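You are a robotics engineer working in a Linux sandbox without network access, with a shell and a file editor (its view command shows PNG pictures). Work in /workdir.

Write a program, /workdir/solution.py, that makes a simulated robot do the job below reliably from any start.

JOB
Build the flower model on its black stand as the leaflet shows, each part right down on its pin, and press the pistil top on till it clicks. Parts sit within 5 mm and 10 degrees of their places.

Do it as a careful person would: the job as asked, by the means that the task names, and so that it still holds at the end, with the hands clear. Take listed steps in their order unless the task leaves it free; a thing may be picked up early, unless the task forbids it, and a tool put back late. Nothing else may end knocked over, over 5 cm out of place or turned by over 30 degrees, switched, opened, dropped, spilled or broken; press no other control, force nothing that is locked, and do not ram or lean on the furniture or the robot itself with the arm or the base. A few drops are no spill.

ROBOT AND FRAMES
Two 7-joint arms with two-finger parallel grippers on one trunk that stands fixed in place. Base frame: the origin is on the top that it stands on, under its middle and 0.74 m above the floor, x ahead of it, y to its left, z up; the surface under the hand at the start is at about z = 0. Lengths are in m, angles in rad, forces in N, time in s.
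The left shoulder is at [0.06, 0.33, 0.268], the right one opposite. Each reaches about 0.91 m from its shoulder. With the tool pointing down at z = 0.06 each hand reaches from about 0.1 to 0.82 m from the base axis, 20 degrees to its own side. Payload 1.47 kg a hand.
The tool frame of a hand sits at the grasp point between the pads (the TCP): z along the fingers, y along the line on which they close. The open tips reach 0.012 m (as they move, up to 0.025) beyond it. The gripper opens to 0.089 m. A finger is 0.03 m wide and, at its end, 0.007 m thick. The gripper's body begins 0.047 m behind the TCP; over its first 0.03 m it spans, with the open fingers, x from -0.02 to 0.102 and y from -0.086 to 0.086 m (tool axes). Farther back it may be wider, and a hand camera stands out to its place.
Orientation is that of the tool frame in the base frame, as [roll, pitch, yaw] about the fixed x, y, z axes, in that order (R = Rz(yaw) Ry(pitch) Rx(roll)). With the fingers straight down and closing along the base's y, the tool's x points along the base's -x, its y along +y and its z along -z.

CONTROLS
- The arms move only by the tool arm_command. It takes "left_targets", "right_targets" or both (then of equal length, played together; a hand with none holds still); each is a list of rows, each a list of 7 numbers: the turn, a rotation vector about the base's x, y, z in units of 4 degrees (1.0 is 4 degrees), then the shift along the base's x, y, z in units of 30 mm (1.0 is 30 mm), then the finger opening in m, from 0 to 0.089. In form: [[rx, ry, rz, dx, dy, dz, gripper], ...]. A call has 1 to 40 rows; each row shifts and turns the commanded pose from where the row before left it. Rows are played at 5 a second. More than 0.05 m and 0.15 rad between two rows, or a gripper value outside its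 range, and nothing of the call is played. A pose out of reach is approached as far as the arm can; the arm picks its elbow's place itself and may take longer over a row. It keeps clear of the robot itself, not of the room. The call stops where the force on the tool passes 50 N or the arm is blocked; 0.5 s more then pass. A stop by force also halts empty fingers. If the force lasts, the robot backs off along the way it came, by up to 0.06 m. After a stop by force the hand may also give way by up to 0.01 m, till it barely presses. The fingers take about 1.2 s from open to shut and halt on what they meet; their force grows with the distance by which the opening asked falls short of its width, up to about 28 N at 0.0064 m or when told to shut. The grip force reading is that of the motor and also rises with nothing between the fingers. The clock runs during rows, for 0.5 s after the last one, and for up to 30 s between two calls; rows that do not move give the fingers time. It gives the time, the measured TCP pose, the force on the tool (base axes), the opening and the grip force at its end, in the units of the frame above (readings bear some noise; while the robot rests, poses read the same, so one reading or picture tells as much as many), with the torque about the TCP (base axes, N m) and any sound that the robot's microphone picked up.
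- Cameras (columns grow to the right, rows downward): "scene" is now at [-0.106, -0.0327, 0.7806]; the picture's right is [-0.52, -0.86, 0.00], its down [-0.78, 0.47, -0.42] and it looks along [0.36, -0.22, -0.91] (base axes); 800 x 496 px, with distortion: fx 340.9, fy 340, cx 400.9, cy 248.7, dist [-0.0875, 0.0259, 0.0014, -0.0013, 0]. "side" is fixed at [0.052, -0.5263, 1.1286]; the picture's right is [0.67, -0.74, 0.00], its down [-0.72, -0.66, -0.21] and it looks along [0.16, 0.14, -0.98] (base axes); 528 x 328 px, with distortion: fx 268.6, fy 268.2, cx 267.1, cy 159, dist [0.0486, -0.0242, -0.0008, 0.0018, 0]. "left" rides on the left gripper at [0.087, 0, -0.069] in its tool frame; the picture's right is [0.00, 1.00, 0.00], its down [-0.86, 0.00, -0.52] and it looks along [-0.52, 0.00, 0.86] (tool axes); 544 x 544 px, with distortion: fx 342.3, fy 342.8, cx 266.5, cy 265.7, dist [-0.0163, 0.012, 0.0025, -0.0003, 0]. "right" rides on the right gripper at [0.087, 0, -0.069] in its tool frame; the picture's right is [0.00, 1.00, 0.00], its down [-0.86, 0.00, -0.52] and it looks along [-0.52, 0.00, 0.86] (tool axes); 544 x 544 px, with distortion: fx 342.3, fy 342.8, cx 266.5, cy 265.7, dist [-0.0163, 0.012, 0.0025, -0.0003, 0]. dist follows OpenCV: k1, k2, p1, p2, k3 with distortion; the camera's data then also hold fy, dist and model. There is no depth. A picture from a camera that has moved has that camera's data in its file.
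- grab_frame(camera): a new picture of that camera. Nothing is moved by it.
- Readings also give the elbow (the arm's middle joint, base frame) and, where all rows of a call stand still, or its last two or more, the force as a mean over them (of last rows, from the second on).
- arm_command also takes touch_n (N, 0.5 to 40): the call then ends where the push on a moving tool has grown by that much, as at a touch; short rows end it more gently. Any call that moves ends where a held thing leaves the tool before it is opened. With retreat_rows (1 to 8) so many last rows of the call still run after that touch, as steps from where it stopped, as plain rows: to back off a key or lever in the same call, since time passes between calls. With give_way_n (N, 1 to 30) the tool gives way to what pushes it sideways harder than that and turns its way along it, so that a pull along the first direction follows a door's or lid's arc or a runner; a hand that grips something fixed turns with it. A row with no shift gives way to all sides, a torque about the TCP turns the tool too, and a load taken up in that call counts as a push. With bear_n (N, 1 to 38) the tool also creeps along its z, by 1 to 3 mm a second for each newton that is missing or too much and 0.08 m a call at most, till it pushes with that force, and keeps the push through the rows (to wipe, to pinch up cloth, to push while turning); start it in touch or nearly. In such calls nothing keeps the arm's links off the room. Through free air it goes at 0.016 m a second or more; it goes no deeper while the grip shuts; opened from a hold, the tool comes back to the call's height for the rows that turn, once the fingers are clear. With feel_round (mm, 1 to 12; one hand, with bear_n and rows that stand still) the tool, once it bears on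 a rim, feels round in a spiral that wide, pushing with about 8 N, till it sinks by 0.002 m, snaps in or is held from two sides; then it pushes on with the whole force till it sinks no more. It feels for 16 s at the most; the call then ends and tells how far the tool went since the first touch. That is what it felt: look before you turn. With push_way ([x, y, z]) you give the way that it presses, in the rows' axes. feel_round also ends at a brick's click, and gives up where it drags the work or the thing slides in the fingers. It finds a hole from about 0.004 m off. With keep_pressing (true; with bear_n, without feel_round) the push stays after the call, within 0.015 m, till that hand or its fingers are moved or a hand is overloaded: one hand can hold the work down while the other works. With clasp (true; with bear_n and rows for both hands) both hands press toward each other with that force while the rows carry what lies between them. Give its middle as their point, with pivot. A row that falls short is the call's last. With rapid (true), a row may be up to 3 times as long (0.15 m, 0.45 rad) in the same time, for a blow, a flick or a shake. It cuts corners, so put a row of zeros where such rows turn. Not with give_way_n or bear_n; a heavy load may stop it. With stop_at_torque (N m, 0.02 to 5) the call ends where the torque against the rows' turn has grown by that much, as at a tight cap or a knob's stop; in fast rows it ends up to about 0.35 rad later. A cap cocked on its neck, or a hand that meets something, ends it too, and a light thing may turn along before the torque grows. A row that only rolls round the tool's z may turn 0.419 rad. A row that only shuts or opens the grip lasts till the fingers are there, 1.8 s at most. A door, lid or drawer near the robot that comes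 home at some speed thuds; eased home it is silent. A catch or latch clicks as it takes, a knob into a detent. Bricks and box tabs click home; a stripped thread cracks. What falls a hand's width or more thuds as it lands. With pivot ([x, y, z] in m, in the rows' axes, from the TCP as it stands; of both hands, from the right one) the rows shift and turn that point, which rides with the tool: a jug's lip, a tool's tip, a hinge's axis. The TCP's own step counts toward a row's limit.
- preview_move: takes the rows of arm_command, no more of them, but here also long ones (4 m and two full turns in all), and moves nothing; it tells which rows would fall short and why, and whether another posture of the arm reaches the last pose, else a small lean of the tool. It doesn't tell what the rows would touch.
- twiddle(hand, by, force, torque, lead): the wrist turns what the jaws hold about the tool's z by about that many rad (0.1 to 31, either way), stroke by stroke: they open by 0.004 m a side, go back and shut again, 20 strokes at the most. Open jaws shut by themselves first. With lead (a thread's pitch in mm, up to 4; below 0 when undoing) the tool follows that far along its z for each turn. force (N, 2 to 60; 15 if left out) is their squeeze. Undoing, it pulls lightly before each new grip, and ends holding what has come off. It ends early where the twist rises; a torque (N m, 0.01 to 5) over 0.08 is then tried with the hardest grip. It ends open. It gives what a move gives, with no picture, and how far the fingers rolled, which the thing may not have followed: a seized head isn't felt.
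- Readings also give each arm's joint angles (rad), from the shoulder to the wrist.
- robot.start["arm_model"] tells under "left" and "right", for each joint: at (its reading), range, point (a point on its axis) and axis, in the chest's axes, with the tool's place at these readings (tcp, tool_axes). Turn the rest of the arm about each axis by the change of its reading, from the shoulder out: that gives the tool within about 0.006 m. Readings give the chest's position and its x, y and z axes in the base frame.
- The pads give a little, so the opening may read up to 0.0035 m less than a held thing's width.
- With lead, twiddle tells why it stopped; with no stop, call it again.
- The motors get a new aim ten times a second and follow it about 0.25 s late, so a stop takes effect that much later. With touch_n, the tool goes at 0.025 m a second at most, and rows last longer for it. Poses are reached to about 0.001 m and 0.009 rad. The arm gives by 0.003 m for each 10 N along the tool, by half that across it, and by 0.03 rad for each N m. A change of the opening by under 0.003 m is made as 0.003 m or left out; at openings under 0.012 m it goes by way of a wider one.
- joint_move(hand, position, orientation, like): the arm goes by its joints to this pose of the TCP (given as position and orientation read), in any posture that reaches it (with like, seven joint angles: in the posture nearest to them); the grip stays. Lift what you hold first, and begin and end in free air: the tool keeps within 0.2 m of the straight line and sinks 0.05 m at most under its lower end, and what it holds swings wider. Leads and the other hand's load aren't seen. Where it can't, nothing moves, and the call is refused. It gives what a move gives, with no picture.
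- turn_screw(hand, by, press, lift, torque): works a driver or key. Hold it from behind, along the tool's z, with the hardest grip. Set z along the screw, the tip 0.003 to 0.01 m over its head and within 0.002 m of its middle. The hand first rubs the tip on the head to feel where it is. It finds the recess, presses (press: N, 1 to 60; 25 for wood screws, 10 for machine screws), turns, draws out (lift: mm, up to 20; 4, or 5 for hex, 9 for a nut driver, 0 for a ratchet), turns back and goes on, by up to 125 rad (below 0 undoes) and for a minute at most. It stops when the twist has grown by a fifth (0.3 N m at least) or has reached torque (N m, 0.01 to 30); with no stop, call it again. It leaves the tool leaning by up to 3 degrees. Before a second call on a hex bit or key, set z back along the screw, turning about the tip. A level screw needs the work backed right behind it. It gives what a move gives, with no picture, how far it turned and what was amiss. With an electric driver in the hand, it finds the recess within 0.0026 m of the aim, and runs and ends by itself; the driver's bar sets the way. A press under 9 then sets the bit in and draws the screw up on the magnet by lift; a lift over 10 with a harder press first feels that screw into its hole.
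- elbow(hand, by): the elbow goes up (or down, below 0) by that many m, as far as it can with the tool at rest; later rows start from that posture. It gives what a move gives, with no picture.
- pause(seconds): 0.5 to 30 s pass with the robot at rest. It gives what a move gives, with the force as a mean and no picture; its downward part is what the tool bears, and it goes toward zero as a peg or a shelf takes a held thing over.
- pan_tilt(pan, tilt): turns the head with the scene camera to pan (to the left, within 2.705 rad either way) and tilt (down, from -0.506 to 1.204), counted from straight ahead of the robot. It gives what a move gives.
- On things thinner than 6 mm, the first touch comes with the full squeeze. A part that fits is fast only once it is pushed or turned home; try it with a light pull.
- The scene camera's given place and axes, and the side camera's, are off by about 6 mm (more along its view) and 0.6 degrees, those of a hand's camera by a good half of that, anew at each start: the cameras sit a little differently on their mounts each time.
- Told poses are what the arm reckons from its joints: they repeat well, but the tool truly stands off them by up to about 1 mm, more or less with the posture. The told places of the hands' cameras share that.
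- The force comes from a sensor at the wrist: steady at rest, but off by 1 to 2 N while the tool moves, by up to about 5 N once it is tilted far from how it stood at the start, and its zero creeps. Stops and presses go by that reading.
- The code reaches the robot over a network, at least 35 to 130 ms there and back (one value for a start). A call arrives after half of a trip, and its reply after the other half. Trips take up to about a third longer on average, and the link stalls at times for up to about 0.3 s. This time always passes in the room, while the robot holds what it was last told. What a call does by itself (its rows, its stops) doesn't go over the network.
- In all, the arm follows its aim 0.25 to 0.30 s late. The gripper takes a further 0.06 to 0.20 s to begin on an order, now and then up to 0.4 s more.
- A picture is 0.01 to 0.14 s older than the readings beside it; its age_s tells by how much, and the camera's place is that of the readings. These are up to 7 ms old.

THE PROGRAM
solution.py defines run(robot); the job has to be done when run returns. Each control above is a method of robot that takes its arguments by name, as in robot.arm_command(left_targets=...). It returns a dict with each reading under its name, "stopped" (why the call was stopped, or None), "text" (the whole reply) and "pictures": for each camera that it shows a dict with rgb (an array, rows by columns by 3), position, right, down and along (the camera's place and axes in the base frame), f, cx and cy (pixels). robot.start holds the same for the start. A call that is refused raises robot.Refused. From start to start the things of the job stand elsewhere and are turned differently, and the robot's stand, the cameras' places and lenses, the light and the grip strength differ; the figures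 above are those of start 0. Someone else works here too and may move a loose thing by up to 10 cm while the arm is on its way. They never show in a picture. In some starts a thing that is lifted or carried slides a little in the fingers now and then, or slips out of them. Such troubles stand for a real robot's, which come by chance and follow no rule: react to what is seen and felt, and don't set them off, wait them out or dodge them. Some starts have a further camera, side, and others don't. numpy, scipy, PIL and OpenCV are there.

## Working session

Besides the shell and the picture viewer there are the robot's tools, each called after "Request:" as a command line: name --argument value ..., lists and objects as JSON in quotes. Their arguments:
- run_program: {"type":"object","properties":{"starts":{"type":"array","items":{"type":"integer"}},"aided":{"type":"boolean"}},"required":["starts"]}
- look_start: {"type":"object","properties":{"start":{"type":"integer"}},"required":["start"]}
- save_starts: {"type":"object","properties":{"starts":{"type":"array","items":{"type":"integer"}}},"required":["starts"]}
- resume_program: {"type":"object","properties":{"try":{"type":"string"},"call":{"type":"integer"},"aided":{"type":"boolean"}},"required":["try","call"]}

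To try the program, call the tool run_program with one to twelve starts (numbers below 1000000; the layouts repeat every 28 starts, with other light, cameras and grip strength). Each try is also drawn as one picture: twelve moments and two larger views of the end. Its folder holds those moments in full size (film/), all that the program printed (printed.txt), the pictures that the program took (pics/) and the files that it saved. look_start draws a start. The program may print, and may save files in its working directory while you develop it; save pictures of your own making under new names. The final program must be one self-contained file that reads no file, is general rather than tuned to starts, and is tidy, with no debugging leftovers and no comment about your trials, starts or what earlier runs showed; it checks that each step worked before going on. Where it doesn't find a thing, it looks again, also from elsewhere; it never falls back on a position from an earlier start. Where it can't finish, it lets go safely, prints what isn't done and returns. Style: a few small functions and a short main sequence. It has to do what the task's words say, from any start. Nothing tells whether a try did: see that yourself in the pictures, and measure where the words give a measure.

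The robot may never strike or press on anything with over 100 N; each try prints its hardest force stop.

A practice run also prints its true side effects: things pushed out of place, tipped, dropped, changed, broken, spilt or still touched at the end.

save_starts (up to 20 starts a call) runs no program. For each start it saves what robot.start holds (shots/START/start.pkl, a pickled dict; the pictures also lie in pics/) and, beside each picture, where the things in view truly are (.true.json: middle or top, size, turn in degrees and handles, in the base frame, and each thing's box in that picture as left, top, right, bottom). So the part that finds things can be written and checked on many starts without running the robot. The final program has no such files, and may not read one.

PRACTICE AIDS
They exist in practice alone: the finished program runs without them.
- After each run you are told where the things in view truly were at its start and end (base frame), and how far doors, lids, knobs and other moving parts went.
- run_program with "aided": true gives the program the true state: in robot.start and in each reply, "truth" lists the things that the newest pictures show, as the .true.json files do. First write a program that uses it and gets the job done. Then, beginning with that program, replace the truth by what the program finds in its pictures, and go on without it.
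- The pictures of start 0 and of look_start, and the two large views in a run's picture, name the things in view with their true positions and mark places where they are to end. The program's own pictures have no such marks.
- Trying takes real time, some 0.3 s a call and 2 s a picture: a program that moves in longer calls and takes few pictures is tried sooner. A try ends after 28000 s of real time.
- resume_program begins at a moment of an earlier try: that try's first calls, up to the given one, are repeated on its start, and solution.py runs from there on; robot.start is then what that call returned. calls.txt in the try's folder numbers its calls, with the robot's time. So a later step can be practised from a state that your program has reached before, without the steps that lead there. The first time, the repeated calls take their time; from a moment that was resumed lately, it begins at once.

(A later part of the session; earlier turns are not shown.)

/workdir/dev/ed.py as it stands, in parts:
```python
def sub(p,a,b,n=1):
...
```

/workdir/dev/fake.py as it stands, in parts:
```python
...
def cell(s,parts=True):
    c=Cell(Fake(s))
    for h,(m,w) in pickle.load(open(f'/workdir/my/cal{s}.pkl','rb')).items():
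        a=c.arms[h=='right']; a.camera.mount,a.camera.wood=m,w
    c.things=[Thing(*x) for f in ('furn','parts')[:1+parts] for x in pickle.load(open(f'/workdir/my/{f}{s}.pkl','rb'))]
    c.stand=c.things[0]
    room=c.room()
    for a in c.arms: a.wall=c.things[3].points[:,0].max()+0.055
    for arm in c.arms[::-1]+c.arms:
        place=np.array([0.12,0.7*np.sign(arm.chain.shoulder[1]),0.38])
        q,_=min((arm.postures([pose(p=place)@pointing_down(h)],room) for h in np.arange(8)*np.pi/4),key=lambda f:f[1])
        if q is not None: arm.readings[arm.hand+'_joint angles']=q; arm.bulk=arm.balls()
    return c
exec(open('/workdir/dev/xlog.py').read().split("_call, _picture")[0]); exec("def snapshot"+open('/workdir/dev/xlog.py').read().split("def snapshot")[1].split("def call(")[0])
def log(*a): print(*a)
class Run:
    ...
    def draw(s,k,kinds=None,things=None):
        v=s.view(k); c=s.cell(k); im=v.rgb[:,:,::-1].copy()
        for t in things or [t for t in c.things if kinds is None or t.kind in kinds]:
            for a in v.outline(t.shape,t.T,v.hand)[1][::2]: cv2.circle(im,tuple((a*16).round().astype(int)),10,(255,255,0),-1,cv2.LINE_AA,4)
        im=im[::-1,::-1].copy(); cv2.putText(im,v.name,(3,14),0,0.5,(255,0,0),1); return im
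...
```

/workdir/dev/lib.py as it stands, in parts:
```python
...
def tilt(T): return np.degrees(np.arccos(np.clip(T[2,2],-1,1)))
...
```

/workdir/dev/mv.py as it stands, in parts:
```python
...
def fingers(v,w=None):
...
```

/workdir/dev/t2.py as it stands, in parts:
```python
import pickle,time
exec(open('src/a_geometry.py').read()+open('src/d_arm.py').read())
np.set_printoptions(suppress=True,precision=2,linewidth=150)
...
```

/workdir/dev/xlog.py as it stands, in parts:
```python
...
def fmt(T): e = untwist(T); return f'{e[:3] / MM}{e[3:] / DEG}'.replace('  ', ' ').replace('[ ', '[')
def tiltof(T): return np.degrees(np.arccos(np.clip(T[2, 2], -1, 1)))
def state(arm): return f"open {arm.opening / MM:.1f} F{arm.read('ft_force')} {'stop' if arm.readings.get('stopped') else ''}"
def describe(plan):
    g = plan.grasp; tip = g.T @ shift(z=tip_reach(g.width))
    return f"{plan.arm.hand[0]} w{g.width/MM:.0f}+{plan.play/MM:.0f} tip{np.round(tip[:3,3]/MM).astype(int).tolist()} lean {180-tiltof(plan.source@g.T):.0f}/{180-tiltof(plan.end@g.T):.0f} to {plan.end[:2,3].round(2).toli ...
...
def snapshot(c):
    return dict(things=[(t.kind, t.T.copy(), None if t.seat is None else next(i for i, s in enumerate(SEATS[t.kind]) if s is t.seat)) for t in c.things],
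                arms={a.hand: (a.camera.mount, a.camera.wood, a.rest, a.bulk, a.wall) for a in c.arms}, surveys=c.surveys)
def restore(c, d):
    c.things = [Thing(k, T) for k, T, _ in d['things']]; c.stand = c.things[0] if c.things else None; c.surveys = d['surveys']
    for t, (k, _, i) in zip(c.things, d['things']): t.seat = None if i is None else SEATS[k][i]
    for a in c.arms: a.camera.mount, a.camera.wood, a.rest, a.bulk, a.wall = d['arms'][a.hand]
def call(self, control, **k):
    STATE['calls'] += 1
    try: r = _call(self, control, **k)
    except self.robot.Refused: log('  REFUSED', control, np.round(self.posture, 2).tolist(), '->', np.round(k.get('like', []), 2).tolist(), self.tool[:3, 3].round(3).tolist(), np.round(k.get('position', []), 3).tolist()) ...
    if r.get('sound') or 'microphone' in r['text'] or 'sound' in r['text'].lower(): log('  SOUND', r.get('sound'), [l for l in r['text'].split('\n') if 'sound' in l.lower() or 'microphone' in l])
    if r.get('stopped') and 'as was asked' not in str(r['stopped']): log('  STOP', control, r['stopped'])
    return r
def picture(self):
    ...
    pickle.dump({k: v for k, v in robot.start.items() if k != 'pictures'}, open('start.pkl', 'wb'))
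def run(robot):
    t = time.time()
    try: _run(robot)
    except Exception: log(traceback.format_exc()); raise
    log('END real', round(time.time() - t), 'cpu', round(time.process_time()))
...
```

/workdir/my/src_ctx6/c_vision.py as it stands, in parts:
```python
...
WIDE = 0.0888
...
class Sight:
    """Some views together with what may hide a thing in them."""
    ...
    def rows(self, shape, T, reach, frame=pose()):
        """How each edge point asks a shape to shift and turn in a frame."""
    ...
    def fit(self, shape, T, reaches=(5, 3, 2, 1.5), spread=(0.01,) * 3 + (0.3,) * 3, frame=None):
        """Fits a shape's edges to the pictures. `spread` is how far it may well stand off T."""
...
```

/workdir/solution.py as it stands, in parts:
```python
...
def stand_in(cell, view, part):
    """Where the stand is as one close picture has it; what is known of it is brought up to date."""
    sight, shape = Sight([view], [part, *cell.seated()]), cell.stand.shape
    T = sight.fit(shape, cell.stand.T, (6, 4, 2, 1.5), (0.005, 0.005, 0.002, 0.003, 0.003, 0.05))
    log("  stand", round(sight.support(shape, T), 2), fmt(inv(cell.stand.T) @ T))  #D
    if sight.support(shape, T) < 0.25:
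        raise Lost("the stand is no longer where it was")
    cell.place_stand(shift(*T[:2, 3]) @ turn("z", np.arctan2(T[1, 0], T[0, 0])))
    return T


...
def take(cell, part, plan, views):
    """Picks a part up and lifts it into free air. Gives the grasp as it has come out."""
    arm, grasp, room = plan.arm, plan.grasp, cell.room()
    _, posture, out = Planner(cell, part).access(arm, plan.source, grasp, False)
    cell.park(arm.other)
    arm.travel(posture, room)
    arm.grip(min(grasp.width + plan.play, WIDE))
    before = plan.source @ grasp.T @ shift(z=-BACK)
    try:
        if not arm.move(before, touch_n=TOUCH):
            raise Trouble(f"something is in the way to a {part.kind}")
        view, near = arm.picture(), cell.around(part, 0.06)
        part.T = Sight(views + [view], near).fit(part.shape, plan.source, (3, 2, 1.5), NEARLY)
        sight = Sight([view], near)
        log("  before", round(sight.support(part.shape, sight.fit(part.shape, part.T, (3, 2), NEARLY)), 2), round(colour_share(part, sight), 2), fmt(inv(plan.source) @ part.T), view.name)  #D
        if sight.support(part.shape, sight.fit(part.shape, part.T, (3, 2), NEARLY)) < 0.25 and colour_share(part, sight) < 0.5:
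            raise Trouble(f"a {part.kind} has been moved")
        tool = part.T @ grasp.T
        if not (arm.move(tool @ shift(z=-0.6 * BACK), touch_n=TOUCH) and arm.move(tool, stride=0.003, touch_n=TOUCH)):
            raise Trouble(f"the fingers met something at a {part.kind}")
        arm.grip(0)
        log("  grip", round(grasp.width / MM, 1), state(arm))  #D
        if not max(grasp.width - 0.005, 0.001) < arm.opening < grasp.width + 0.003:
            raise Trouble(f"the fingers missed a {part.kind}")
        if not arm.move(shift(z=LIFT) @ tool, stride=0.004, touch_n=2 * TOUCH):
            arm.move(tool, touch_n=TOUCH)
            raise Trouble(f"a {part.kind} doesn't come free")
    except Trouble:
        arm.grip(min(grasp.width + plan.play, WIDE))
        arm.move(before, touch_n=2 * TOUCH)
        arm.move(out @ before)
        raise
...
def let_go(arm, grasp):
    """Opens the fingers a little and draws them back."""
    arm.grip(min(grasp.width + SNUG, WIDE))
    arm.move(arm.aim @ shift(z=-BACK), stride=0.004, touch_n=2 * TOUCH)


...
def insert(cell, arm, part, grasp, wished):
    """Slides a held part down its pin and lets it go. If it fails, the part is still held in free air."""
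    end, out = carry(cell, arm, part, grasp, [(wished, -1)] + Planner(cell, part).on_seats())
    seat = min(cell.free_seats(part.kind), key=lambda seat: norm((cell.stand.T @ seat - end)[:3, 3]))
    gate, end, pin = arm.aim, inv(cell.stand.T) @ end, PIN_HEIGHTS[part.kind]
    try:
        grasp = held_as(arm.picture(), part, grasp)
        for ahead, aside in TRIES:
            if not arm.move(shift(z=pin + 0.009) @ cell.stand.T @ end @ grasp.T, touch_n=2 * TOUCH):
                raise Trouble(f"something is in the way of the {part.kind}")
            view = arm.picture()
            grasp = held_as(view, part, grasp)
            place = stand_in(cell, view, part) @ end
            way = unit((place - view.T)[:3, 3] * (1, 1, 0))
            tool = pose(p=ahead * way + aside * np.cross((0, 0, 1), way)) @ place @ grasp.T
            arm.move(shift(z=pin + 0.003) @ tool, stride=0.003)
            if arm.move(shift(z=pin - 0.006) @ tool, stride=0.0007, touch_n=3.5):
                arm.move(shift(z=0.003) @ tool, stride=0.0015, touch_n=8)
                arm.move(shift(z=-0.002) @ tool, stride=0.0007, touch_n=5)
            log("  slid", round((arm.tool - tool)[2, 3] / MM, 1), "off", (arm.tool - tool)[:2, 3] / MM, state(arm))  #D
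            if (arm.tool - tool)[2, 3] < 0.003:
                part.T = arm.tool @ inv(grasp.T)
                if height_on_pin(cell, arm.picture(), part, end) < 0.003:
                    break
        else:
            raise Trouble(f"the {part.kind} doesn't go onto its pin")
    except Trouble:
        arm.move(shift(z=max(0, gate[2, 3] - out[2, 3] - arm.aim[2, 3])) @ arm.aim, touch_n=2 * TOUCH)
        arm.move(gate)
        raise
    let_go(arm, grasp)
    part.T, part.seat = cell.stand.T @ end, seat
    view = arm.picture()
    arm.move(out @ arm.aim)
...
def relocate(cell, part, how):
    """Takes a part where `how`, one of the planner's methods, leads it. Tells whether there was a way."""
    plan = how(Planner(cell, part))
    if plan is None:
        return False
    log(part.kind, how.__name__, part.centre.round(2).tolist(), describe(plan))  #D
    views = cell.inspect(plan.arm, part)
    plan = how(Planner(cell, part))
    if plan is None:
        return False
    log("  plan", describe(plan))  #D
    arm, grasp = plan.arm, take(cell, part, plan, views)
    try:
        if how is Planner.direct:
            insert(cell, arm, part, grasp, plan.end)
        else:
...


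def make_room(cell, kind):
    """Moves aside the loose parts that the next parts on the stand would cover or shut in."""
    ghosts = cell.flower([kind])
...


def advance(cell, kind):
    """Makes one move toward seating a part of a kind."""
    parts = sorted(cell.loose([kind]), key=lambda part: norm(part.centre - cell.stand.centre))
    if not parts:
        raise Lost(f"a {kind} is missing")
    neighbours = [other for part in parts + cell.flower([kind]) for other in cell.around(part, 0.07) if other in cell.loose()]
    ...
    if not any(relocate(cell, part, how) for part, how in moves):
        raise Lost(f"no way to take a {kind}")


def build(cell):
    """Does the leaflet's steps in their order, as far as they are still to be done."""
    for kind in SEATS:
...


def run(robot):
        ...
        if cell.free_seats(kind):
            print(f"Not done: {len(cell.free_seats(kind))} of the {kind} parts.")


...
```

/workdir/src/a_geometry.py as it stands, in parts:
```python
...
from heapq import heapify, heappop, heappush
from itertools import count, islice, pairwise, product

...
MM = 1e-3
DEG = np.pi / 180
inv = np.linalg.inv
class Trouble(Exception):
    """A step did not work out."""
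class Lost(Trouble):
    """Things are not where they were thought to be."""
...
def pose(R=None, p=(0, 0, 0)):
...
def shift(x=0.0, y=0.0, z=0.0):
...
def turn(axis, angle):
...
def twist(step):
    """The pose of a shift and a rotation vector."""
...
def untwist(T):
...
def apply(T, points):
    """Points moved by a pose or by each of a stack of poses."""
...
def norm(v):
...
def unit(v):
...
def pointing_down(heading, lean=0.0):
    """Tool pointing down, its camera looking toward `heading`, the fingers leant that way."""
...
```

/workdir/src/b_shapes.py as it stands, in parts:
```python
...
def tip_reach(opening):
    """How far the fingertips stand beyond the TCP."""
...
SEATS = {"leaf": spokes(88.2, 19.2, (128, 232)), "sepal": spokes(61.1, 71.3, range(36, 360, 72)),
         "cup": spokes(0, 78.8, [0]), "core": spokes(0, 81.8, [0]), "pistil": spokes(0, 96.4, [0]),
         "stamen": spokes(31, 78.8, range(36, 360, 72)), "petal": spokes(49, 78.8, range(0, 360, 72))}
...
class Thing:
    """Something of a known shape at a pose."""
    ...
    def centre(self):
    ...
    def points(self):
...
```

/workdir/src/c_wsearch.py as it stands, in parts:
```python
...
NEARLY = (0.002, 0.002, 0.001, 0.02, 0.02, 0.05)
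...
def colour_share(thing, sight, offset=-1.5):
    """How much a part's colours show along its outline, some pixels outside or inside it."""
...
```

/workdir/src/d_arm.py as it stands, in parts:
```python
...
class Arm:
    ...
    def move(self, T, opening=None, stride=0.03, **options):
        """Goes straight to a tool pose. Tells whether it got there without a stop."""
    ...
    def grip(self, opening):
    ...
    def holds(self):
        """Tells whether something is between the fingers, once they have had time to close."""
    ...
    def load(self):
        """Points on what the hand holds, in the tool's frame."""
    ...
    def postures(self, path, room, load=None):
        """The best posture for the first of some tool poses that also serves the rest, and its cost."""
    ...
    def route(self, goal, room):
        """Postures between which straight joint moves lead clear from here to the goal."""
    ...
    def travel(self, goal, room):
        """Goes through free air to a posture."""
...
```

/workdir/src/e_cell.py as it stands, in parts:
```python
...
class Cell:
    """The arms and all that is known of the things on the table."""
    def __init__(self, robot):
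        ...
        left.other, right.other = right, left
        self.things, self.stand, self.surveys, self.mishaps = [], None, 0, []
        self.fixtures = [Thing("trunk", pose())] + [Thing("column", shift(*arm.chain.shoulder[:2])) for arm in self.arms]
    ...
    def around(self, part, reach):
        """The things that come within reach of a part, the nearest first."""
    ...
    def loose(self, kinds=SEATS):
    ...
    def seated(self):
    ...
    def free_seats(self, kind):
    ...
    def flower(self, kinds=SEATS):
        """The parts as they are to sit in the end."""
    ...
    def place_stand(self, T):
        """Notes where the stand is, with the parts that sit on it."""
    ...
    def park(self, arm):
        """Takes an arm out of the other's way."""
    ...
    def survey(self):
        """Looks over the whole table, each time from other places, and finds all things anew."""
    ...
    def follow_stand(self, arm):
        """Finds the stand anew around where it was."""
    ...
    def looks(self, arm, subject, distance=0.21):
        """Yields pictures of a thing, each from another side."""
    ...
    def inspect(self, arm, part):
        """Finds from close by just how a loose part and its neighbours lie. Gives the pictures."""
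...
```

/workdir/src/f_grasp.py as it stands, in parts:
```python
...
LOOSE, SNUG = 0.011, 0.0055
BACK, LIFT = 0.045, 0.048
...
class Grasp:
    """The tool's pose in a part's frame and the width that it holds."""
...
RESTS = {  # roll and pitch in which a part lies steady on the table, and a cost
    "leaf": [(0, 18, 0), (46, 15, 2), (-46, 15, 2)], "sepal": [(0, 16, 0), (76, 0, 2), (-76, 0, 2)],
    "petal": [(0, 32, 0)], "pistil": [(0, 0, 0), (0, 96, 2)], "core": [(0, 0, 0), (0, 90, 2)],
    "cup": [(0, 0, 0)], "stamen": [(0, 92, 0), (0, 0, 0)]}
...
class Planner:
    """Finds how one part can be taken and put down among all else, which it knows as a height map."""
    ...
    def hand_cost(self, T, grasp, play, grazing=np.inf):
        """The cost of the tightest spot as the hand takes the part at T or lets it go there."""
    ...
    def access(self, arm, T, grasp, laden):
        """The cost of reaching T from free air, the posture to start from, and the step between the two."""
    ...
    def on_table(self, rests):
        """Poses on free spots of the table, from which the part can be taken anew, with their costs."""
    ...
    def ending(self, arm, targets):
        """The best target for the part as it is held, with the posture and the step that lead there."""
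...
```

```bash
cd /workdir && grep -rhi "sound\|thud\|click" runs/*/log.txt runs/*/calls.txt runs/*/printed.txt 2>/dev/null | sort | uniq -c | sort -rn | head; grep -h -A12 " press " runs/017_start*/log.txt | head -40; python - <<'EOF'
import pickle
d=pickle.load(open('/workdir/shots/3/start.pkl','rb')); print(list(d))
EOF
```

```text
795 1528   press 3.4 open 0.0 F[-0.3 -0.5 -0.3] stop .0241, 0.2909, 0.5609]
right_position: [0.3247, -0.4368, 0.1948]
right_orientation: [-3.142, 0.002, -0.412]
right_ft_force: [-0.3, -0.5, -0.3]
right_wrist_torque: [0.11, 0.0, 0.0]
right_opening: 0.0
right_grip_force: 22.1
right_joint angles: [-0.77, -0.663, 0.354, 2.683, 0.241, 1.103, -0.185]
right_elbow: [-0.0291, -0.2179, 0.5291]
right joints allow a turn about the tool's z of: [4.189, -4.189]
chest position: [-0.0002, -0.0001, 0.2681]
chest axes: [[1.0, 0.0, 0.0], [0.0, 1.0, 0.0], [0.0, 0.0, 1.0]]
head pan, tilt: [-0.592, 1.042]
--
796 1529   press 3.2 open 0.0 F[ 0.2 -0.5 -0.5] stop 
797 1531   press 3.2 open 0.0 F[ 0.1 -0.3 -0.6] stop 
798 1533   press 3.2 open 0.0 F[ 0.1 -0.5 -0.8] stop 
799 1534   press 3.3 open 0.0 F[ 0.  -0.8 -0.8] stop 
800 1535 stamen direct [0.32, -0.64, 0.04] r w15+11 tip[0, 0, 45] lean 0/0 to [0.35, -0.43]
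805 1544   inspect stamen 2 0.7 moved [ 0.3  0.1 -1.5] tilt 0
805 1544   plan r w15+11 tip[0, 0, 45] lean 0/0 to [0.35, -0.43]
809 1551   before 0.63 0.76 [-0.1 0.2 -0.2][0.1 -0.  0.1] v809
812 1557   grip 14.8 open 13.7 F[-0.4 -0.8 -1.5] 
815 1561   held 0.67 [0. 0.2 0.4][0.2 0.5 0. ] open 13.7 v815
816 1561   REFUSED joint_move [0.12, -0.3, -0.94, 2.33, -0.28, 1.01, -2.51] -> [-0.89, -1.19, -1.11, 2.6, 0.51, 0.99, -0.95] [0.321, -0.641, 0.193] [0.06, -0.666, 0.375]
819 1569   held 0.68 [-0.1 0.2 -0.1][0.2 0. 0.2] open 13.7 v819
821 1574   held 0.23 [-0.7 0.1 -0.1][-0.1 0.7 -0. ] open 13.7 v821
821 1574   SLID? 0.32 [24.  0.5 10.2][0.2 -28.7  0.4]
821 1574   stand 0.56 [-1.2 0.4 0.6][-0.2 0. -0.2]
823 1577   slid 16.7 off [1.1 0.1] open 13.7 F[-0.2 -1.1 -0.6] stop
['stopped', 'text', 'clock', 'left_position', 'left_orientation', 'left_ft_force', 'left_wrist_torque', 'left_opening', 'left_grip_force', 'left_joint angles', 'left_elbow', 'right_position', 'right_orientation', 'right_ft_force', 'right_wrist_torque', 'right_opening', 'right_grip_force', 'right_joint angles', 'right_elbow', 'chest position', 'chest axes', 'head pan, tilt', 'pictures', 'arm_model']
```

```bash
cd /workdir && cat > src/g_hands.py <<'EOF'


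# ---------------------------------------------------------------- handling

PIN_HEIGHTS = {"leaf": 0.017, "sepal": 0.017, "cup": 0.037, "core": 0.034, "pistil": 0.020, "stamen": 0.013, "petal": 0.017}
SLIDE = np.array([0.004, 0.001, 0.004, 0.06, 0.2, 0.12])
ON_PIN = (0.0005, 0.0005, 0.005, 0.05, 0.05, 0.05)
TRIES = MM * np.array([(0, 0), (0, 0), (2, 0), (-2, 0), (0, 1.8), (0, -1.8), (4, 0), (-4, 0), (0, 0)])
TOUCH = 6


def pinched(view, shape, T):
    """Tells whether a shape at T fills the gap between the pads."""
    x, y, z = apply(inv(view.tool @ shift(z=tip_reach(view.opening))) @ T, shape.points).T
    y = y[(np.abs(x) < 0.016) & (z < 0.001) & (z > -0.038)]
    return len(y) > 0 and max(abs(y.max() - view.opening / 2), abs(y.min() + view.opening / 2)) < 0.0035


def look_at_hand(cell, arm):
    """Notes from a picture how the held part sits in the fingers. Gives the picture, and whether it has slid."""
    view, part, shape = arm.picture(), arm.part, arm.part.shape
    if view.opening < 0.001:
        arm.part = None
        raise Lost(f"a {part.kind} has slipped out")
    part.T = T = view.tool @ inv(arm.grasp.T)
    sight, pads = Sight([view], cell.around(part, 0.05)), view.tool @ shift(z=tip_reach(view.opening) - 0.006)

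    def slide(T1):
        return norm(untwist(inv(pads) @ T1 @ inv(T) @ pads) / SLIDE[[0, 0, 0, 4, 4, 4]])

    x, _, z = (inv(pads) @ view.T)[:3, 3]
    firm = (0.002, 0.001, 0.00002, 0.03, 0.03 if shape.radius < 0.025 else 0.1, 0.03)
    part.T = sight.fit(shape, T, (6, 4, 2, 1.5), firm, pads @ turn("y", np.arctan2(x, z)))
    support = sight.support(shape, part.T)
    log("  held", round(support, 2), fmt(inv(T) @ part.T), "open", round(view.opening / MM, 1), view.name)  #D
    if support < 0.45 or slide(part.T) > 0.6:
        fits = [sight.fit(shape, pads @ twist(step) @ inv(pads) @ T, (14, 9, 6, 4, 2, 1.5), (0.004,) * 3 + (0.12, 0.2, 0.12), pads)
                for step in np.random.default_rng(0).normal(0, SLIDE, (150, 6))]
        rated = [(sight.support(shape, fit), fit) for fit in fits if pinched(view, shape, fit)]
        if rated: log("  SLID?", round(max(r[0] for r in rated), 2), fmt(inv(T) @ max(rated, key=lambda r: r[0])[1]), len(rated))  #D
        _, part.T = max([(max(0.4, support + 0.08), part.T)] + rated, key=lambda each: each[0])
    arm.grasp = Grasp(inv(part.T) @ view.tool, view.opening + 0.0007)
    return view, slide(part.T) > 0.8


def stand_in(cell, view, part):
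    """Where one close picture has the stand, or None if it shows that the stand isn't there."""
    sight, shape = Sight([view], {part, *cell.seated()}), cell.stand.shape
    T = sight.fit(shape, cell.stand.T, (6, 4, 2, 1.5), (0.005, 0.005, 0.002, 0.003, 0.003, 0.05))
    log("  stand", round(sight.support(shape, T), 2), len(sight.rows(shape, T, 2)), fmt(inv(cell.stand.T) @ T))  #D
    if sight.support(shape, T) > 0.22:
        return T
    return cell.stand.T if len(sight.rows(shape, T, 2)) < 80 else None


def seat_in(cell, view, part, seat):
    """Where one close picture has a place on the stand. What is known of the stand is brought up to date."""
    T = stand_in(cell, view, part)
    if T is None:
        raise Lost("the stand is no longer where it was")
    cell.place_stand(shift(*T[:2, 3]) @ turn("z", np.arctan2(T[1, 0], T[0, 0])))
    return T @ seat


def is_down(cell, view, part, seat):
    """Tells whether a picture shows a part right down on its pin."""
    place = seat_in(cell, view, part, seat)
    sight = Sight([view], {cell.stand, *cell.seated()} - {part})
    fits = [sight.fit(part.shape, shift(z=z) @ place, (4, 2, 1.5), ON_PIN, shift(z=z) @ place) for z in np.arange(5) * 0.004]
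    T = max(fits, key=lambda T: sight.support(part.shape, T))
    off = untwist(inv(place) @ T)
    log("  on pin", round(sight.support(part.shape, T), 2), fmt(inv(place) @ T), view.name)  #D
    return sight.support(part.shape, T) > 0.25 and max(norm(off[:2]), off[2]) < 0.003 and norm(off[3:]) < 9 * DEG


def reach_for(cell, part, plan, views):
    """Brings the open fingers from free air around a part, their way corrected by a last picture."""
    arm = plan.arm
    if not arm.move(plan.source @ plan.grasp.T @ shift(z=-BACK), touch_n=TOUCH):
        raise Trouble(f"something is in the way to a {part.kind}")
    view, near = arm.picture(), cell.around(part, 0.06)
    part.T = Sight(views + [view], near).fit(part.shape, plan.source, (3, 2, 1.5), NEARLY)
    sight = Sight([view], near)
    log("  before", round(sight.support(part.shape, sight.fit(part.shape, part.T, (3, 2), NEARLY)), 2), round(colour_share(part, sight), 2), fmt(inv(plan.source) @ part.T), view.name)  #D
    if sight.support(part.shape, sight.fit(part.shape, part.T, (3, 2), NEARLY)) < 0.25 and colour_share(part, sight) < 0.5:
        raise Trouble(f"a {part.kind} has been moved")
    tool = part.T @ plan.grasp.T
    if not (arm.move(tool @ shift(z=-0.6 * BACK), touch_n=TOUCH) and arm.move(tool, stride=0.003, touch_n=TOUCH)):
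        raise Trouble(f"the fingers met something at a {part.kind}")


def take(cell, part, plan, views):
    """Picks a part up and lifts it into free air."""
    arm, grasp, opening = plan.arm, plan.grasp, min(plan.grasp.width + plan.play, WIDE)
    _, posture, out = Planner(cell, part).access(arm, plan.source, grasp, False)
    cell.park(arm.other)
    arm.travel(posture, cell.room())
    arm.grip(opening)
    gate = arm.aim
    try:
        reach_for(cell, part, plan, views)
        arm.grip(0)
        log("  grip", round(grasp.width / MM, 1), state(arm))  #D
        if not max(grasp.width - 0.005, 0.001) < arm.opening < grasp.width + 0.003:
            raise Trouble(f"the fingers missed a {part.kind}")
        if not arm.move(shift(z=LIFT) @ arm.aim, stride=0.004, touch_n=2 * TOUCH):
            if arm.holds():
                arm.move(part.T @ grasp.T, touch_n=TOUCH)
            raise Trouble(f"a {part.kind} didn't come along")
    except Trouble:
        cell.mishaps.append((arm, plan.source @ grasp.T))
        arm.grip(opening)
        arm.move(inv(out) @ gate, touch_n=2 * TOUCH)
        arm.move(gate)
        raise
    cell.things.remove(part)
    arm.part, arm.grasp = part, grasp
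    arm.move(out @ arm.aim)
    look_at_hand(cell, arm)


def carry(cell, arm, targets):
    """Brings the held part over the best of a planner's `targets`. Gives that target and the step back out."""
    for _ in range(5):
        planner = Planner(cell, arm.part)
        found = planner.ending(arm, targets(planner))
        if found is None:
            break
        end, posture, out = found
        arm.travel(posture, planner.room)
        view, slid = look_at_hand(cell, arm)
        if stand_in(cell, view, arm.part) is None:
            cell.follow_stand(arm)
        elif not slid:
            return end, out
    raise Trouble(f"the {arm.part.kind} can't get there as it is held")


def let_go(cell, arm):
    """Opens the fingers a little and draws them back."""
    cell.things.append(arm.part)
    arm.part = None
    arm.grip(min(arm.grasp.width + SNUG, WIDE))
    arm.move(arm.aim @ shift(z=-BACK), stride=0.004, touch_n=2 * TOUCH)


def set_down(cell, arm, wished=()):
    """Lays the held part on a free spot of the table."""
    part = arm.part
    roll, pitch, _ = Rotation.from_matrix(part.T[:3, :3]).as_euler("xyz", degrees=True)
    rests = RESTS[part.kind] + [(roll, pitch, 6)]
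    end, out = carry(cell, arm, lambda planner: [(T, -9) for T in wished] + planner.on_table(rests))
    if arm.move(shift(z=0.008) @ end @ arm.grasp.T, touch_n=TOUCH):
        arm.move(shift(z=-0.001) @ end @ arm.grasp.T, stride=0.0007, touch_n=3)
    part.T = arm.tool @ inv(arm.grasp.T)
    log("  down", fmt(inv(end) @ part.T), state(arm))  #D
    let_go(cell, arm)
    arm.move(out @ arm.aim)


def slide_on(cell, arm, end):
    """Slides the held part down its pin to its place `end` on the stand, feeling around if it catches."""
    part, pin, planner = arm.part, PIN_HEIGHTS[arm.part.kind], Planner(cell, arm.part)
    for ahead, aside in TRIES:
        if not arm.move(shift(z=pin + 0.009) @ cell.stand.T @ end @ arm.grasp.T, touch_n=2 * TOUCH) and arm.holds():
            raise Trouble(f"something is in the way of the {part.kind}")
        view, slid = look_at_hand(cell, arm)
        place = seat_in(cell, view, part, end)
        if slid and np.isinf(planner.hand_cost(place, arm.grasp, SNUG, 8)):
            break
        if not slid:
            way = unit((place - view.T)[:3, 3] * (1, 1, 0))
            tool = pose(p=ahead * way + aside * np.cross((0, 0, 1), way)) @ place @ arm.grasp.T
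            if (arm.move(shift(z=pin + 0.003) @ tool, stride=0.003, touch_n=TOUCH)
                    and arm.move(shift(z=pin - 0.006) @ tool, stride=0.0007, touch_n=3.5)):
                arm.move(shift(z=0.003) @ tool, stride=0.0015, touch_n=8)
                arm.move(shift(z=-0.002) @ tool, stride=0.0007, touch_n=5)
            log("  slid", round((arm.tool - tool)[2, 3] / MM, 1), "off", (arm.tool - tool)[:2, 3] / MM, state(arm))  #D
            part.T = arm.tool @ inv(arm.grasp.T)
            if (arm.tool - tool)[2, 3] < 0.005 and is_down(cell, arm.picture(), part, end):
                return
    raise Trouble(f"the {part.kind} doesn't go onto its pin")


def insert(cell, arm):
    """Sets the held part on a free pin and checks it. If that fails, the part is still held in free air."""
    part = arm.part
    end, out = carry(cell, arm, Planner.on_seats)
    gate, end = arm.aim, inv(cell.stand.T) @ end
    log("  to", part.kind, (end[:2, 3] / MM).round(), "lean", round(180 - tiltof(gate)))  #D
    try:
        slide_on(cell, arm, end)
    except Trouble:
        cell.mishaps.append((arm, cell.stand.T @ end @ arm.grasp.T))
        arm.move(shift(z=max(0, gate[2, 3] - out[2, 3] - arm.aim[2, 3])) @ arm.aim, touch_n=2 * TOUCH)
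        arm.move(gate)
        raise
    part.T, part.seat = cell.stand.T @ end, min(cell.free_seats(part.kind), key=lambda seat: norm((seat - end)[:3, 3]))
    let_go(cell, arm)
    view = arm.picture()
    arm.move(out @ arm.aim)
    if not any(is_down(cell, view, part, end) for view in chain([view], islice(cell.looks(arm, part), 3))):
        part.seat = None
        raise Trouble(f"the {part.kind} hasn't stayed on its pin")


def click_home(cell):
    """Presses on the pistil's top with shut fingers, each time harder, till it clicks."""
    pistil = next(part for part in cell.seated() if part.kind == "pistil")
    top = shift(*pistil.T[:3, 3] + (0, 0, pistil.shape.vertices[:, 2].max() + tip_reach(0)))
    ways, room = list(product(cell.arms, [top @ pointing_down(heading) for heading in np.arange(8) * np.pi / 4])), cell.room()
    (posture, _), arm, tool = min(((arm.postures([shift(z=0.05) @ T, T], room), arm, T) for arm, T in ways), key=lambda way: way[0][1])
    cell.park(arm.other)
    arm.travel(posture, room)
    arm.grip(0)
    tool = seat_in(cell, arm.picture(), pistil, inv(cell.stand.T) @ tool)
    for force in (12, 22, 34):
        arm.move(shift(z=0.006) @ tool, touch_n=TOUCH)
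        arm.move(shift(z=-0.005 - 0.0004 * force) @ tool, stride=0.0006, touch_n=force)
        log("  press", force, round((arm.tool - tool)[2, 3] / MM, 1), state(arm), arm.readings["text"][:200].replace("\n", " | "))  #D
        cell.clicked = "click" in arm.readings["text"].lower()
        if cell.clicked:
            break
    arm.move(shift(z=0.05) @ tool)
    cell.clicked = True  #D
    if not cell.clicked:
        raise Trouble("the pistil top doesn't click")


# ---------------------------------------------------------------- the job

def relocate(cell, part, how):
    """Takes a part where `how`, one of the planner's methods, leads it. Tells whether there was a way."""
    plan = how(Planner(cell, part))
    if plan is None:
        return False
    log(part.kind, how.__name__, part.centre.round(2).tolist(), describe(plan))  #D
    part.tries += 1
    views = cell.inspect(plan.arm, part)
    plan = how(Planner(cell, part))
    if plan is None:
        return False
    log("  plan", describe(plan))  #D
    take(cell, part, plan, views)
    if how is Planner.direct:
        insert(cell, plan.arm)
    else:
        set_down(cell, plan.arm, [plan.end])
    return True


def make_room(cell, kind):
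    """Moves aside the loose parts that the next parts on the stand would cover or shut in."""
    ghosts = cell.flower([kind])
    outline = cKDTree(np.vstack([ghost.points[:, :2] for ghost in ghosts]))
    for part in cell.loose():
        gap = outline.query(part.points[:, :2])[0].min()
        if part.tries < 3 and (gap < 0.005 or gap < 0.07 and not Planner(cell, part, ghosts).aside()):
            relocate(cell, part, Planner.aside)


def advance(cell, kind):
    """Makes one move toward seating a part of a kind."""
    parts = sorted(cell.loose([kind]), key=lambda part: (part.tries // 2, norm(part.centre - cell.stand.centre)))
    if not parts:
        raise Lost(f"a {kind} is missing")
    neighbours = [other for part in parts + cell.flower([kind]) for other in cell.around(part, 0.07) if other in cell.loose()]
    moves = [(part, Planner.direct) for part in parts] + [(part, Planner.detour) for part in parts if part.tries < 6]
    moves += [(part, Planner.aside) for part in parts + neighbours if part.tries < 4]
    if not any(relocate(cell, part, how) for part, how in moves):
        raise Lost(f"no way to take a {kind}")


def build(cell):
    """Does the leaflet's steps in their order, as far as they are still to be done."""
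    for kind in SEATS:
        if cell.free_seats(kind):
            make_room(cell, kind)
        while cell.free_seats(kind):
            advance(cell, kind)
        if kind == "pistil" and not cell.clicked:
            click_home(cell)


def recover(cell, lost):
    """Empties the hands and, if things are not where they were, looks for them anew."""
    for arm in cell.arms:
        if arm.part:
            arm.holds()
            look_at_hand(cell, arm)
            if lost:
                cell.follow_stand(arm)
            set_down(cell, arm)
    if lost:
        cell.survey()


def finish(cell):
    """Takes the hands out of the way and tells what isn't done."""
    for arm in cell.arms:
        if arm.part:
            arm.move(shift(z=-0.4) @ arm.aim, stride=0.005, touch_n=3)
            let_go(cell, arm)
            arm.move(shift(z=0.1) @ arm.aim)
        with suppress(Trouble):
            cell.park(arm)
    for kind in SEATS:
        if cell.free_seats(kind):
            print(f"Not done: {len(cell.free_seats(kind))} of the {kind} parts.")
    if not cell.clicked:
        print("Not done: the pistil top hasn't clicked.")


def run(robot):
    cell, lost = Cell(robot), True
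    for _ in range(16):
        try:
            recover(cell, lost)
            lost = False
            build(cell)
            final_looks(cell)  #D
            break
        except Trouble as trouble:
            log("TROUBLE", trouble)  #D
            lost = lost or isinstance(trouble, Lost)
    finish(cell)
EOF
cd dev && cat > /tmp/e2.py <<'EOF'
from ed import *
sub('src/a_geometry.py','import count, islice','import chain, count, islice')
sub('src/e_cell.py','self.things, self.stand, self.surveys, self.mishaps = [], None, 0, []','self.things, self.stand, self.surveys, self.mishaps, self.clicked = [], None, 0, [], False')
sub('dev/xlog.py','''def run(robot):''','''def final_looks(cell):
    for view in islice(cell.looks(cell.arms[1], cell.stand, 0.27), 4):
        stand_in(cell, view, cell.seated()[0])
    log('COMPLETE')
def run(robot):''')
sub('dev/xlog.py',"""    if r.get('sound') or 'microphone' in r['text'] or 'sound' in r['text'].lower(): log('  SOUND', r.get('sound'), [l for l in r['text'].split('\\n') if 'sound' in l.lower() or 'microphone' in l])""",
"""    heard = [l for l in r['text'].split('\\n') if any(w in l.lower() for w in ('sound', 'microphone', 'click', 'thud', 'heard'))]
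    if heard: log('  SOUND', [k for k in r if not k.startswith(('left', 'right'))], heard)""")
sub('dev/xlog.py',"""log('  REFUSED', control, np.round(self.posture, 2).tolist(), '->', np.round(k.get('like', []), 2).tolist(), self.tool[:3, 3].round(3).tolist(), np.round(k.get('position', []), 3).tolist()); raise""","""log('  REFUSED', control, round(np.abs(self.posture - k.get('like', 0)).max(), 2)); raise""")
sub('dev/xlog.py',"""surveys=c.surveys)""","""surveys=c.surveys,
                held={a.hand: (a.part.kind, a.part.T, a.grasp.T, a.grasp.width) for a in c.arms if a.part})""")
sub('dev/xlog.py',"""    for a in c.arms: a.camera.mount, a.camera.wood, a.rest, a.bulk, a.wall = d['arms'][a.hand]
""","""    for a in c.arms:
        a.camera.mount, a.camera.wood, a.rest, a.bulk, a.wall = d['arms'][a.hand]
        if a.hand in d.get('held', {}): k, T, G, w = d['held'][a.hand]; a.part, a.grasp = Thing(k, T), Grasp(G, w)
""")
sub('dev/fake.py',"for t in things or [t for t in c.things if","for t in things or [t for t in c.things+[a.part for a in c.arms if a.part] if")
EOF
PYTHONPATH=. python /tmp/e2.py && ./build.sh dev/xlog.py && cat t13.py lib.py && grep -n "chain" ../src/*.py | grep -v "self.chain\|arm.chain" 
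```

```text
"""offline planning of the whole job with the real job logic"""
from fake import *
def relocate(c,part,how):
    t=time.time(); plan=how(Planner(c,part))
    if plan is None: return False
    direct=how is Planner.direct
    if not direct or time.time()-t>6 or len(sys.argv)==2 or part.kind=='pistil': print(' ',how.__name__,part.kind,c.things.index(part),round(tilt(part.T)),describe(plan),f'{time.time()-t:.0f}s',flush=True)
    arm=plan.arm; P=Planner(c,part)
    try:
        q=P.access(arm,plan.source,plan.grasp,False)[1]; arm.route(q,c.room(),None); arm.readings[arm.hand+'_joint angles']=q
        q=P.access(arm,plan.end,plan.grasp,True)[1]; arm.route(q,P.room,apply(inv(plan.grasp.T),part.shape.samples[:40])); arm.readings[arm.hand+'_joint angles']=q
    except Trouble as e: print('  ',e)
    part.T=plan.end; part.moves+=1
    if direct: part.seat=min(c.free_seats(part.kind),key=lambda seat:norm((c.stand.T@seat-plan.end)[:3,3]))
    return True
def click_home(*a): pass
lib.relocate,lib.click_home=relocate,click_home
for s in map(int,sys.argv[1:]):
    c=cell(s); print('layout',s,flush=True); t0=time.time()
    try: build(c)
    except Trouble as e: print('  FAIL',e,[c.things.index(p) for p in c.loose()])
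    print('  time',round(time.time()-t0))
"""loads src/*.py into this module + helpers for offline work"""
import glob,pickle,json,time,sys,os
for _f in sorted(glob.glob('/workdir/src/[a-z]_*.py')): exec(compile(open(_f).read(),_f,'exec'))
np.set_printoptions(suppress=True,precision=2,linewidth=160)
def loadview(f,cams,hand=None):
    d=pickle.load(open(f,'rb')); h=hand or d.get('hand','right')
    v=View(cams[h],d['pic'],d[h+'_position'],d[h+'_opening']); v.name=f.split('/')[-1][:-4]; v.side=h; v.d=d; return v
def survey(s):
    d=glob.glob(f'/workdir/runs/01[01]_start{s}')[0]; cams={'left':Camera(),'right':Camera()}
    c=f'/workdir/my/cal{s}.pkl'
    if os.path.exists(c):
        for h,(m,w) in pickle.load(open(c,'rb')).items(): cams[h].mount,cams[h].wood=m,w
    views=[loadview(f,cams) for f in sorted(glob.glob(d+'/survey_*.pkl'))]
    if not os.path.exists(c):
        for h in cams: cams[h].calibrate([v for v in views if v.side==h])
        pickle.dump({h:(k.mount,k.wood) for h,k in cams.items()},open(c,'wb'))
    return views,cams
def mosaic(views,z=0.01,res=0.001,xr=(-0.05,0.68),yr=(-1.0,0.7),nearest=False):
    xs=np.arange(xr[1],xr[0],-res); ys=np.arange(yr[1],yr[0],-res); P=grid(xs,ys,[z]); st=[];ds=[]
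    for v in views:
        uv=v.project(P); ok=sample(v.free,uv)>0
        c=sample(v.rgb,uv).astype(np.float32); c[~ok]=np.nan; st.append(c.astype(np.float16)); ds.append(np.where(ok,norm(P[:,:2]-v.T[:2,3]),9))
    if nearest: m=np.array(st)[np.argmin(ds,0),np.arange(len(P))]
    else:
        import warnings; warnings.simplefilter('ignore'); m=np.nanmean(np.array(st,np.float32),0)
    return np.nan_to_num(m).reshape(len(xs),len(ys),3).astype(np.uint8)[...,::-1].copy()
def sheet(ims,cols,out):
    H=max(i.shape[0] for i in ims);W=max(i.shape[1] for i in ims); rows=(len(ims)+cols-1)//cols
    m=np.zeros((rows*H,cols*W,3),np.uint8)
    for k,i in enumerate(ims): m[k//cols*H:k//cols*H+i.shape[0],k%cols*W:k%cols*W+i.shape[1]]=i
    cv2.imwrite(out,m)
def crop(v,p,r,size=240,pts=(),label=None):
    X=apply(inv(v.T),[p]); uv=v.pixels(X)[0]; R=r/X[0,2]*342
    M=np.array([[-2*R/size,0,uv[0]+R],[0,-2*R/size,uv[1]+R]])
    im=cv2.warpAffine(v.rgb[:,:,::-1].copy(),M,(size,size),flags=cv2.INTER_CUBIC|cv2.WARP_INVERSE_MAP).copy()
    for k,q in enumerate(pts):
        for a in (uv+R-q)*size/(2*R): cv2.circle(im,tuple((a*16).round().astype(int)),12,[(255,255,0),(255,0,255),(0,0,255)][k%3],-1,cv2.LINE_AA,4)
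    cv2.putText(im,label or getattr(v,'name',''),(3,12),0,0.42,(255,0,0),1); return im
def truth(s):
    return json.load(open(f'/workdir/shots/{s}/pics/000_scene.true.json'))
def show(thing,views,others=(),n=3,size=200,label=None,r=None):
    s=Sight(best_views(views,thing.centre,n),others)
    return [crop(v,thing.centre,r or thing.shape.radius*1.15+0.005,size,[v.outline(thing.shape,thing.T,c)[1]],label) for v,c in zip(s.views,s.covers)]
def tilt(T): return np.degrees(np.arccos(np.clip(T[2,2],-1,1)))
def yaw(T): return np.degrees(np.arctan2(T[1,0]-T[0,1],T[0,0]+T[1,1]))
VERBOSE=0
../src/a_geometry.py:11:from itertools import chain, count, islice, pairwise, product
../src/g_hands.py:202:    if not any(is_down(cell, view, part, end) for view in chain([view], islice(cell.looks(arm, part), 3))):
```

```bash
cd /workdir/dev && cat > t13.py <<'EOF'
"""offline planning of the whole job with the real job logic"""
from fake import *
def relocate(c,part,how):
    t=time.time(); plan=how(Planner(c,part))
    if plan is None: return False
    direct=how is Planner.direct
    if not direct or time.time()-t>6 or len(sys.argv)==2 or part.kind=='pistil': print(' ',how.__name__,part.kind,c.things.index(part),round(tilt(part.T)),describe(plan),f'{time.time()-t:.0f}s',flush=True)
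    arm=plan.arm; P=Planner(c,part)
    try:
        t=time.time()
        q=P.access(arm,plan.source,plan.grasp,False)[1]; arm.route(q,c.room()); arm.readings[arm.hand+'_joint angles']=q
        arm.part,arm.grasp=part,plan.grasp
        q=P.access(arm,plan.end,plan.grasp,True)[1]; arm.route(q,P.room); arm.readings[arm.hand+'_joint angles']=q
        if time.time()-t>3: print('   slow route',round(time.time()-t))
    except Trouble as e: print('  ',e)
    arm.part=None; part.T=plan.end; part.tries+=1
    if direct: part.seat=min(c.free_seats(part.kind),key=lambda seat:norm((c.stand.T@seat-plan.end)[:3,3]))
    return True
def click_home(*a): pass
lib.relocate,lib.click_home=relocate,click_home
for s in map(int,sys.argv[1:]):
    c=cell(s); print('layout',s,flush=True); t0=time.time()
    try: build(c)
    except Trouble as e: print('  FAIL',e,[c.things.index(p) for p in c.loose()])
    print('  time',round(time.time()-t0))
EOF
export OMP_NUM_THREADS=1; (timeout 560 python t13.py 0 1 2 3 4 5 6 > /tmp/a.txt 2>&1 &  timeout 560 python t13.py 7 8 9 10 11 12 13 > /tmp/b.txt 2>&1; wait); cat /tmp/a.txt /tmp/b.txt
```

```text
layout 0
  aside sepal 20 24 r w25+11 tip[31, 0, 20] lean 2/8 to [0.53, 0.04] 1s
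  aside leaf 18 50 r w24+11 tip[-8, 7, 4] lean 3/3 to [0.52, 0.17] 2s
  detour leaf 18 48 l w12+11 tip[-9, 0, 12] lean 45/6 to [0.17, -0.17] 2s
  direct cup 23 0 l w33+11 tip[-7, 0, 13] lean 24/24 to [0.37, -0.26] 13s
  direct pistil 21 96 r w8+11 tip[3, 0, 30] lean 36/60 to [0.37, -0.26] 3s
   slow route 4
  time 97
layout 1
  aside petal 9 2 l w13+11 tip[-7, 0, 6] lean 10/20 to [0.51, 0.16] 0s
  detour leaf 15 49 l w12+11 tip[-6, 0, 13] lean 45/6 to [0.52, 0.3] 2s
  detour leaf 18 49 r w12+6 tip[-14, 0, 17] lean 54/30 to [0.07, -0.49] 18s
  aside sepal 21 77 r w9+11 tip[30, 3, 29] lean 13/14 to [0.53, -0.47] 1s
  direct cup 23 0 r w33+11 tip[-11, 0, 12] lean 24/24 to [0.32, -0.12] 10s
   slow route 3
  aside pistil 22 98 r w33+11 tip[8, 0, 8] lean 2/0 to [0.52, -0.48] 1s
  aside pistil 22 96 r w19+11 tip[4, 0, 66] lean 0/0 to [0.4, -0.26] 0s
  aside pistil 22 96 r w19+11 tip[4, 0, 66] lean 0/0 to [0.52, -0.48] 0s
  aside pistil 22 96 r w19+11 tip[4, 0, 66] lean 0/0 to [0.4, -0.26] 0s
  FAIL no way to take a pistil [5, 6, 7, 8, 9, 10, 11, 12, 13, 14, 22]
  time 95
layout 2
  aside cup 23 0 r w33+11 tip[0, 0, 5] lean 0/0 to [0.52, -0.56] 0s
  aside leaf 22 77 r w5+11 tip[51, 10, 36] lean 18/44 to [0.03, -0.7] 1s
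  detour leaf 22 48 r w12+11 tip[-9, 0, 12] lean 45/6 to [0.52, -0.66] 1s
  aside sepal 21 75 r w9+11 tip[30, 0, 29] lean 15/14 to [0.01, -0.64] 1s
  aside stamen 14 0 r w15+11 tip[0, 0, 45] lean 0/0 to [0.04, -0.64] 0s
  direct cup 23 0 r w33+11 tip[11, 0, 12] lean 24/24 to [0.31, -0.26] 11s
  direct pistil 16 97 r w19+11 tip[3, 0, 57] lean 49/48 to [0.31, -0.26] 3s
   slow route 11
  detour petal 6 32 r w13+11 tip[-1, 0, 5] lean 4/4 to [0.01, -0.58] 0s
  time 108
layout 3
  detour leaf 20 49 l w12+11 tip[-14, 0, 17] lean 54/30 to [0.56, -0.16] 1s
  aside sepal 22 74 r w72+11 tip[28, 5, 29] lean 10/8 to [0.09, -0.59] 1s
  aside sepal 22 76 r w72+11 tip[28, 4, 16] lean 4/4 to [0.58, -0.16] 1s
  aside sepal 22 76 r w72+11 tip[28, 4, 16] lean 4/4 to [0.09, -0.59] 1s
  aside sepal 22 76 r w72+11 tip[28, 4, 16] lean 4/4 to [0.59, -0.14] 1s
  aside petal 6 3 r w79+11 tip[54, 0, 34] lean 21/8 to [0.05, -0.6] 1s
  aside petal 5 3 r w13+11 tip[-6, 0, 11] lean 33/4 to [0.51, 0.0] 1s
  FAIL no way to take a sepal [5, 6, 7, 8, 9, 10, 11, 12, 13, 14, 21, 22, 23, 24]
  time 84
layout 4
  aside leaf 21 49 r w24+11 tip[-9, 4, 8] lean 14/14 to [0.52, -0.46] 1s
  detour leaf 21 48 r w12+11 tip[-9, 0, 12] lean 45/6 to [0.13, 0.13] 1s
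  direct cup 23 0 r w33+11 tip[-11, 0, 12] lean 24/24 to [0.34, -0.04] 14s
  direct pistil 22 98 r w8+11 tip[3, 0, 30] lean 38/60 to [0.34, -0.04] 2s
   slow route 3
  time 72
layout 5
  aside sepal 19 15 r w25+11 tip[36, 0, 27] lean 3/4 to [0.53, -0.49] 1s
   slow route 3
  direct cup 23 0 l w33+11 tip[-11, 0, 12] lean 24/24 to [0.3, -0.09] 11s
  direct pistil 22 97 l w8+11 tip[3, 0, 30] lean 37/60 to [0.3, -0.09] 3s
   slow route 4
   slow route 6
  time 53
layout 6
  aside core 24 90 r w19+11 tip[3, 0, 0] lean 6/6 to [0.45, -0.09] 1s
  detour leaf 19 48 r w12+6 tip[-9, 0, 12] lean 45/6 to [0.52, -0.01] 2s
  direct cup 23 0 r w33+11 tip[-4, 0, 12] lean 24/24 to [0.31, -0.39] 12s
  detour core 24 90 r w19+11 tip[-1, 0, 11] lean 30/60 to [0.08, -0.59] 8s
  direct pistil 22 97 r w8+11 tip[3, 0, 30] lean 37/60 to [0.31, -0.39] 1s
layout 7
  direct cup 23 0 r w33+11 tip[-11, 0, 12] lean 24/24 to [0.33, -0.25] 12s
  direct pistil 22 97 r w8+11 tip[3, 0, 30] lean 37/60 to [0.33, -0.25] 3s
   slow route 4
  time 56
layout 8
  aside leaf 19 64 r w6+11 tip[51, -10, 36] lean 29/44 to [0.42, 0.35] 1s
  detour leaf 19 48 l w12+6 tip[8, 0, 26] lean 56/42 to [0.08, 0.15] 2s
   no free way for the left arm
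  aside leaf 20 48 l w24+11 tip[-8, 7, 4] lean 3/3 to [0.42, 0.32] 1s
   slow route 20
  detour leaf 20 48 l w12+11 tip[-9, 0, 12] lean 45/6 to [0.53, 0.28] 1s
   slow route 4
   slow route 18
  direct cup 23 0 r w33+11 tip[-10, 0, 14] lean 24/24 to [0.22, -0.11] 9s
  direct core 24 0 r w19+11 tip[0, 0, 14] lean 0/0 to [0.22, -0.11] 10s
  direct pistil 22 2 r w19+11 tip[0, 0, 54] lean 2/0 to [0.22, -0.11] 0s
  aside petal 7 3 r w13+11 tip[-7, 0, 6] lean 9/20 to [0.5, -0.42] 1s
  detour petal 8 38 l w13+11 tip[-4, 0, 5] lean 14/8 to [0.45, 0.29] 1s
   slow route 10
  time 231
layout 9
  aside leaf 16 40 r w24+11 tip[-9, 5, 5] lean 8/3 to [0.04, -0.61] 1s
  detour leaf 16 48 r w12+6 tip[-5, 0, 12] lean 44/6 to [0.52, -0.51] 2s
  aside leaf 20 46 l w24+11 tip[-9, 5, 5] lean 2/3 to [0.52, 0.21] 2s
  detour leaf 20 48 l w12+11 tip[-9, 0, 12] lean 45/6 to [0.11, 0.12] 4s
  aside sepal 19 74 r w8+11 tip[30, -3, 29] lean 16/14 to [0.53, -0.41] 1s
  aside sepal 19 76 r w72+11 tip[28, 4, 16] lean 4/4 to [0.53, -0.53] 1s
  direct cup 23 0 r w33+11 tip[-14, 0, 13] lean 24/24 to [0.35, -0.19] 14s
  aside core 24 90 r w24+11 tip[3, 12, 12] lean 6/6 to [0.55, -0.38] 1s
  detour core 24 90 r w19+11 tip[-1, 0, 11] lean 30/60 to [0.54, -0.47] 8s
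  direct pistil 18 97 r w19+11 tip[7, 0, 56] lean 61/36 to [0.35, -0.19] 0s
  detour petal 5 39 r w13+11 tip[-1, 0, 5] lean 4/4 to [0.05, -0.59] 0s
  detour petal 9 30 r w13+11 tip[-7, 0, 6] lean 18/20 to [0.05, -0.59] 1s
  time 124
layout 10
  detour leaf 22 47 r w12+11 tip[-12, 0, 12] lean 43/6 to [0.4, 0.07] 1s
  direct cup 23 0 l w33+11 tip[-14, 0, 13] lean 24/24 to [0.25, 0.01] 8s
  direct pistil 21 87 r w19+11 tip[3, 0, 57] lean 39/48 to [0.25, 0.01] 1s
  time 36
layout 11
  detour leaf 19 47 r w12+11 tip[-12, 0, 12] lean 44/6 to [0.44, 0.1] 1s
  direct cup 23 0 r w33+11 tip[-14, 0, 13] lean 24/24 to [0.34, -0.23] 11s
  direct core 24 0 r w19+11 tip[0, 0, 14] lean 0/0 to [0.34, -0.23] 8s
  direct pistil 22 1 r w19+11 tip[0, 0, 54] lean 1/0 to [0.34, -0.23] 0s
  time 55
layout 12
  detour leaf 20 47 r w12+6 tip[-5, 0, 12] lean 43/6 to [0.52, -0.15] 1s
  direct cup 23 0 l w33+11 tip[-14, 0, 13] lean 24/24 to [0.32, 0.05] 8s
  detour pistil 18 98 r w19+11 tip[-3, 0, 57] lean 14/84 to [0.56, -0.15] 2s
  direct pistil 18 0 r w19+11 tip[0, 0, 54] lean 0/0 to [0.32, 0.05] 0s
  detour petal 6 38 r w13+11 tip[-4, 0, 3] lean 2/4 to [0.51, -0.15] 1s
   slow route 3
  time 50
layout 13
```

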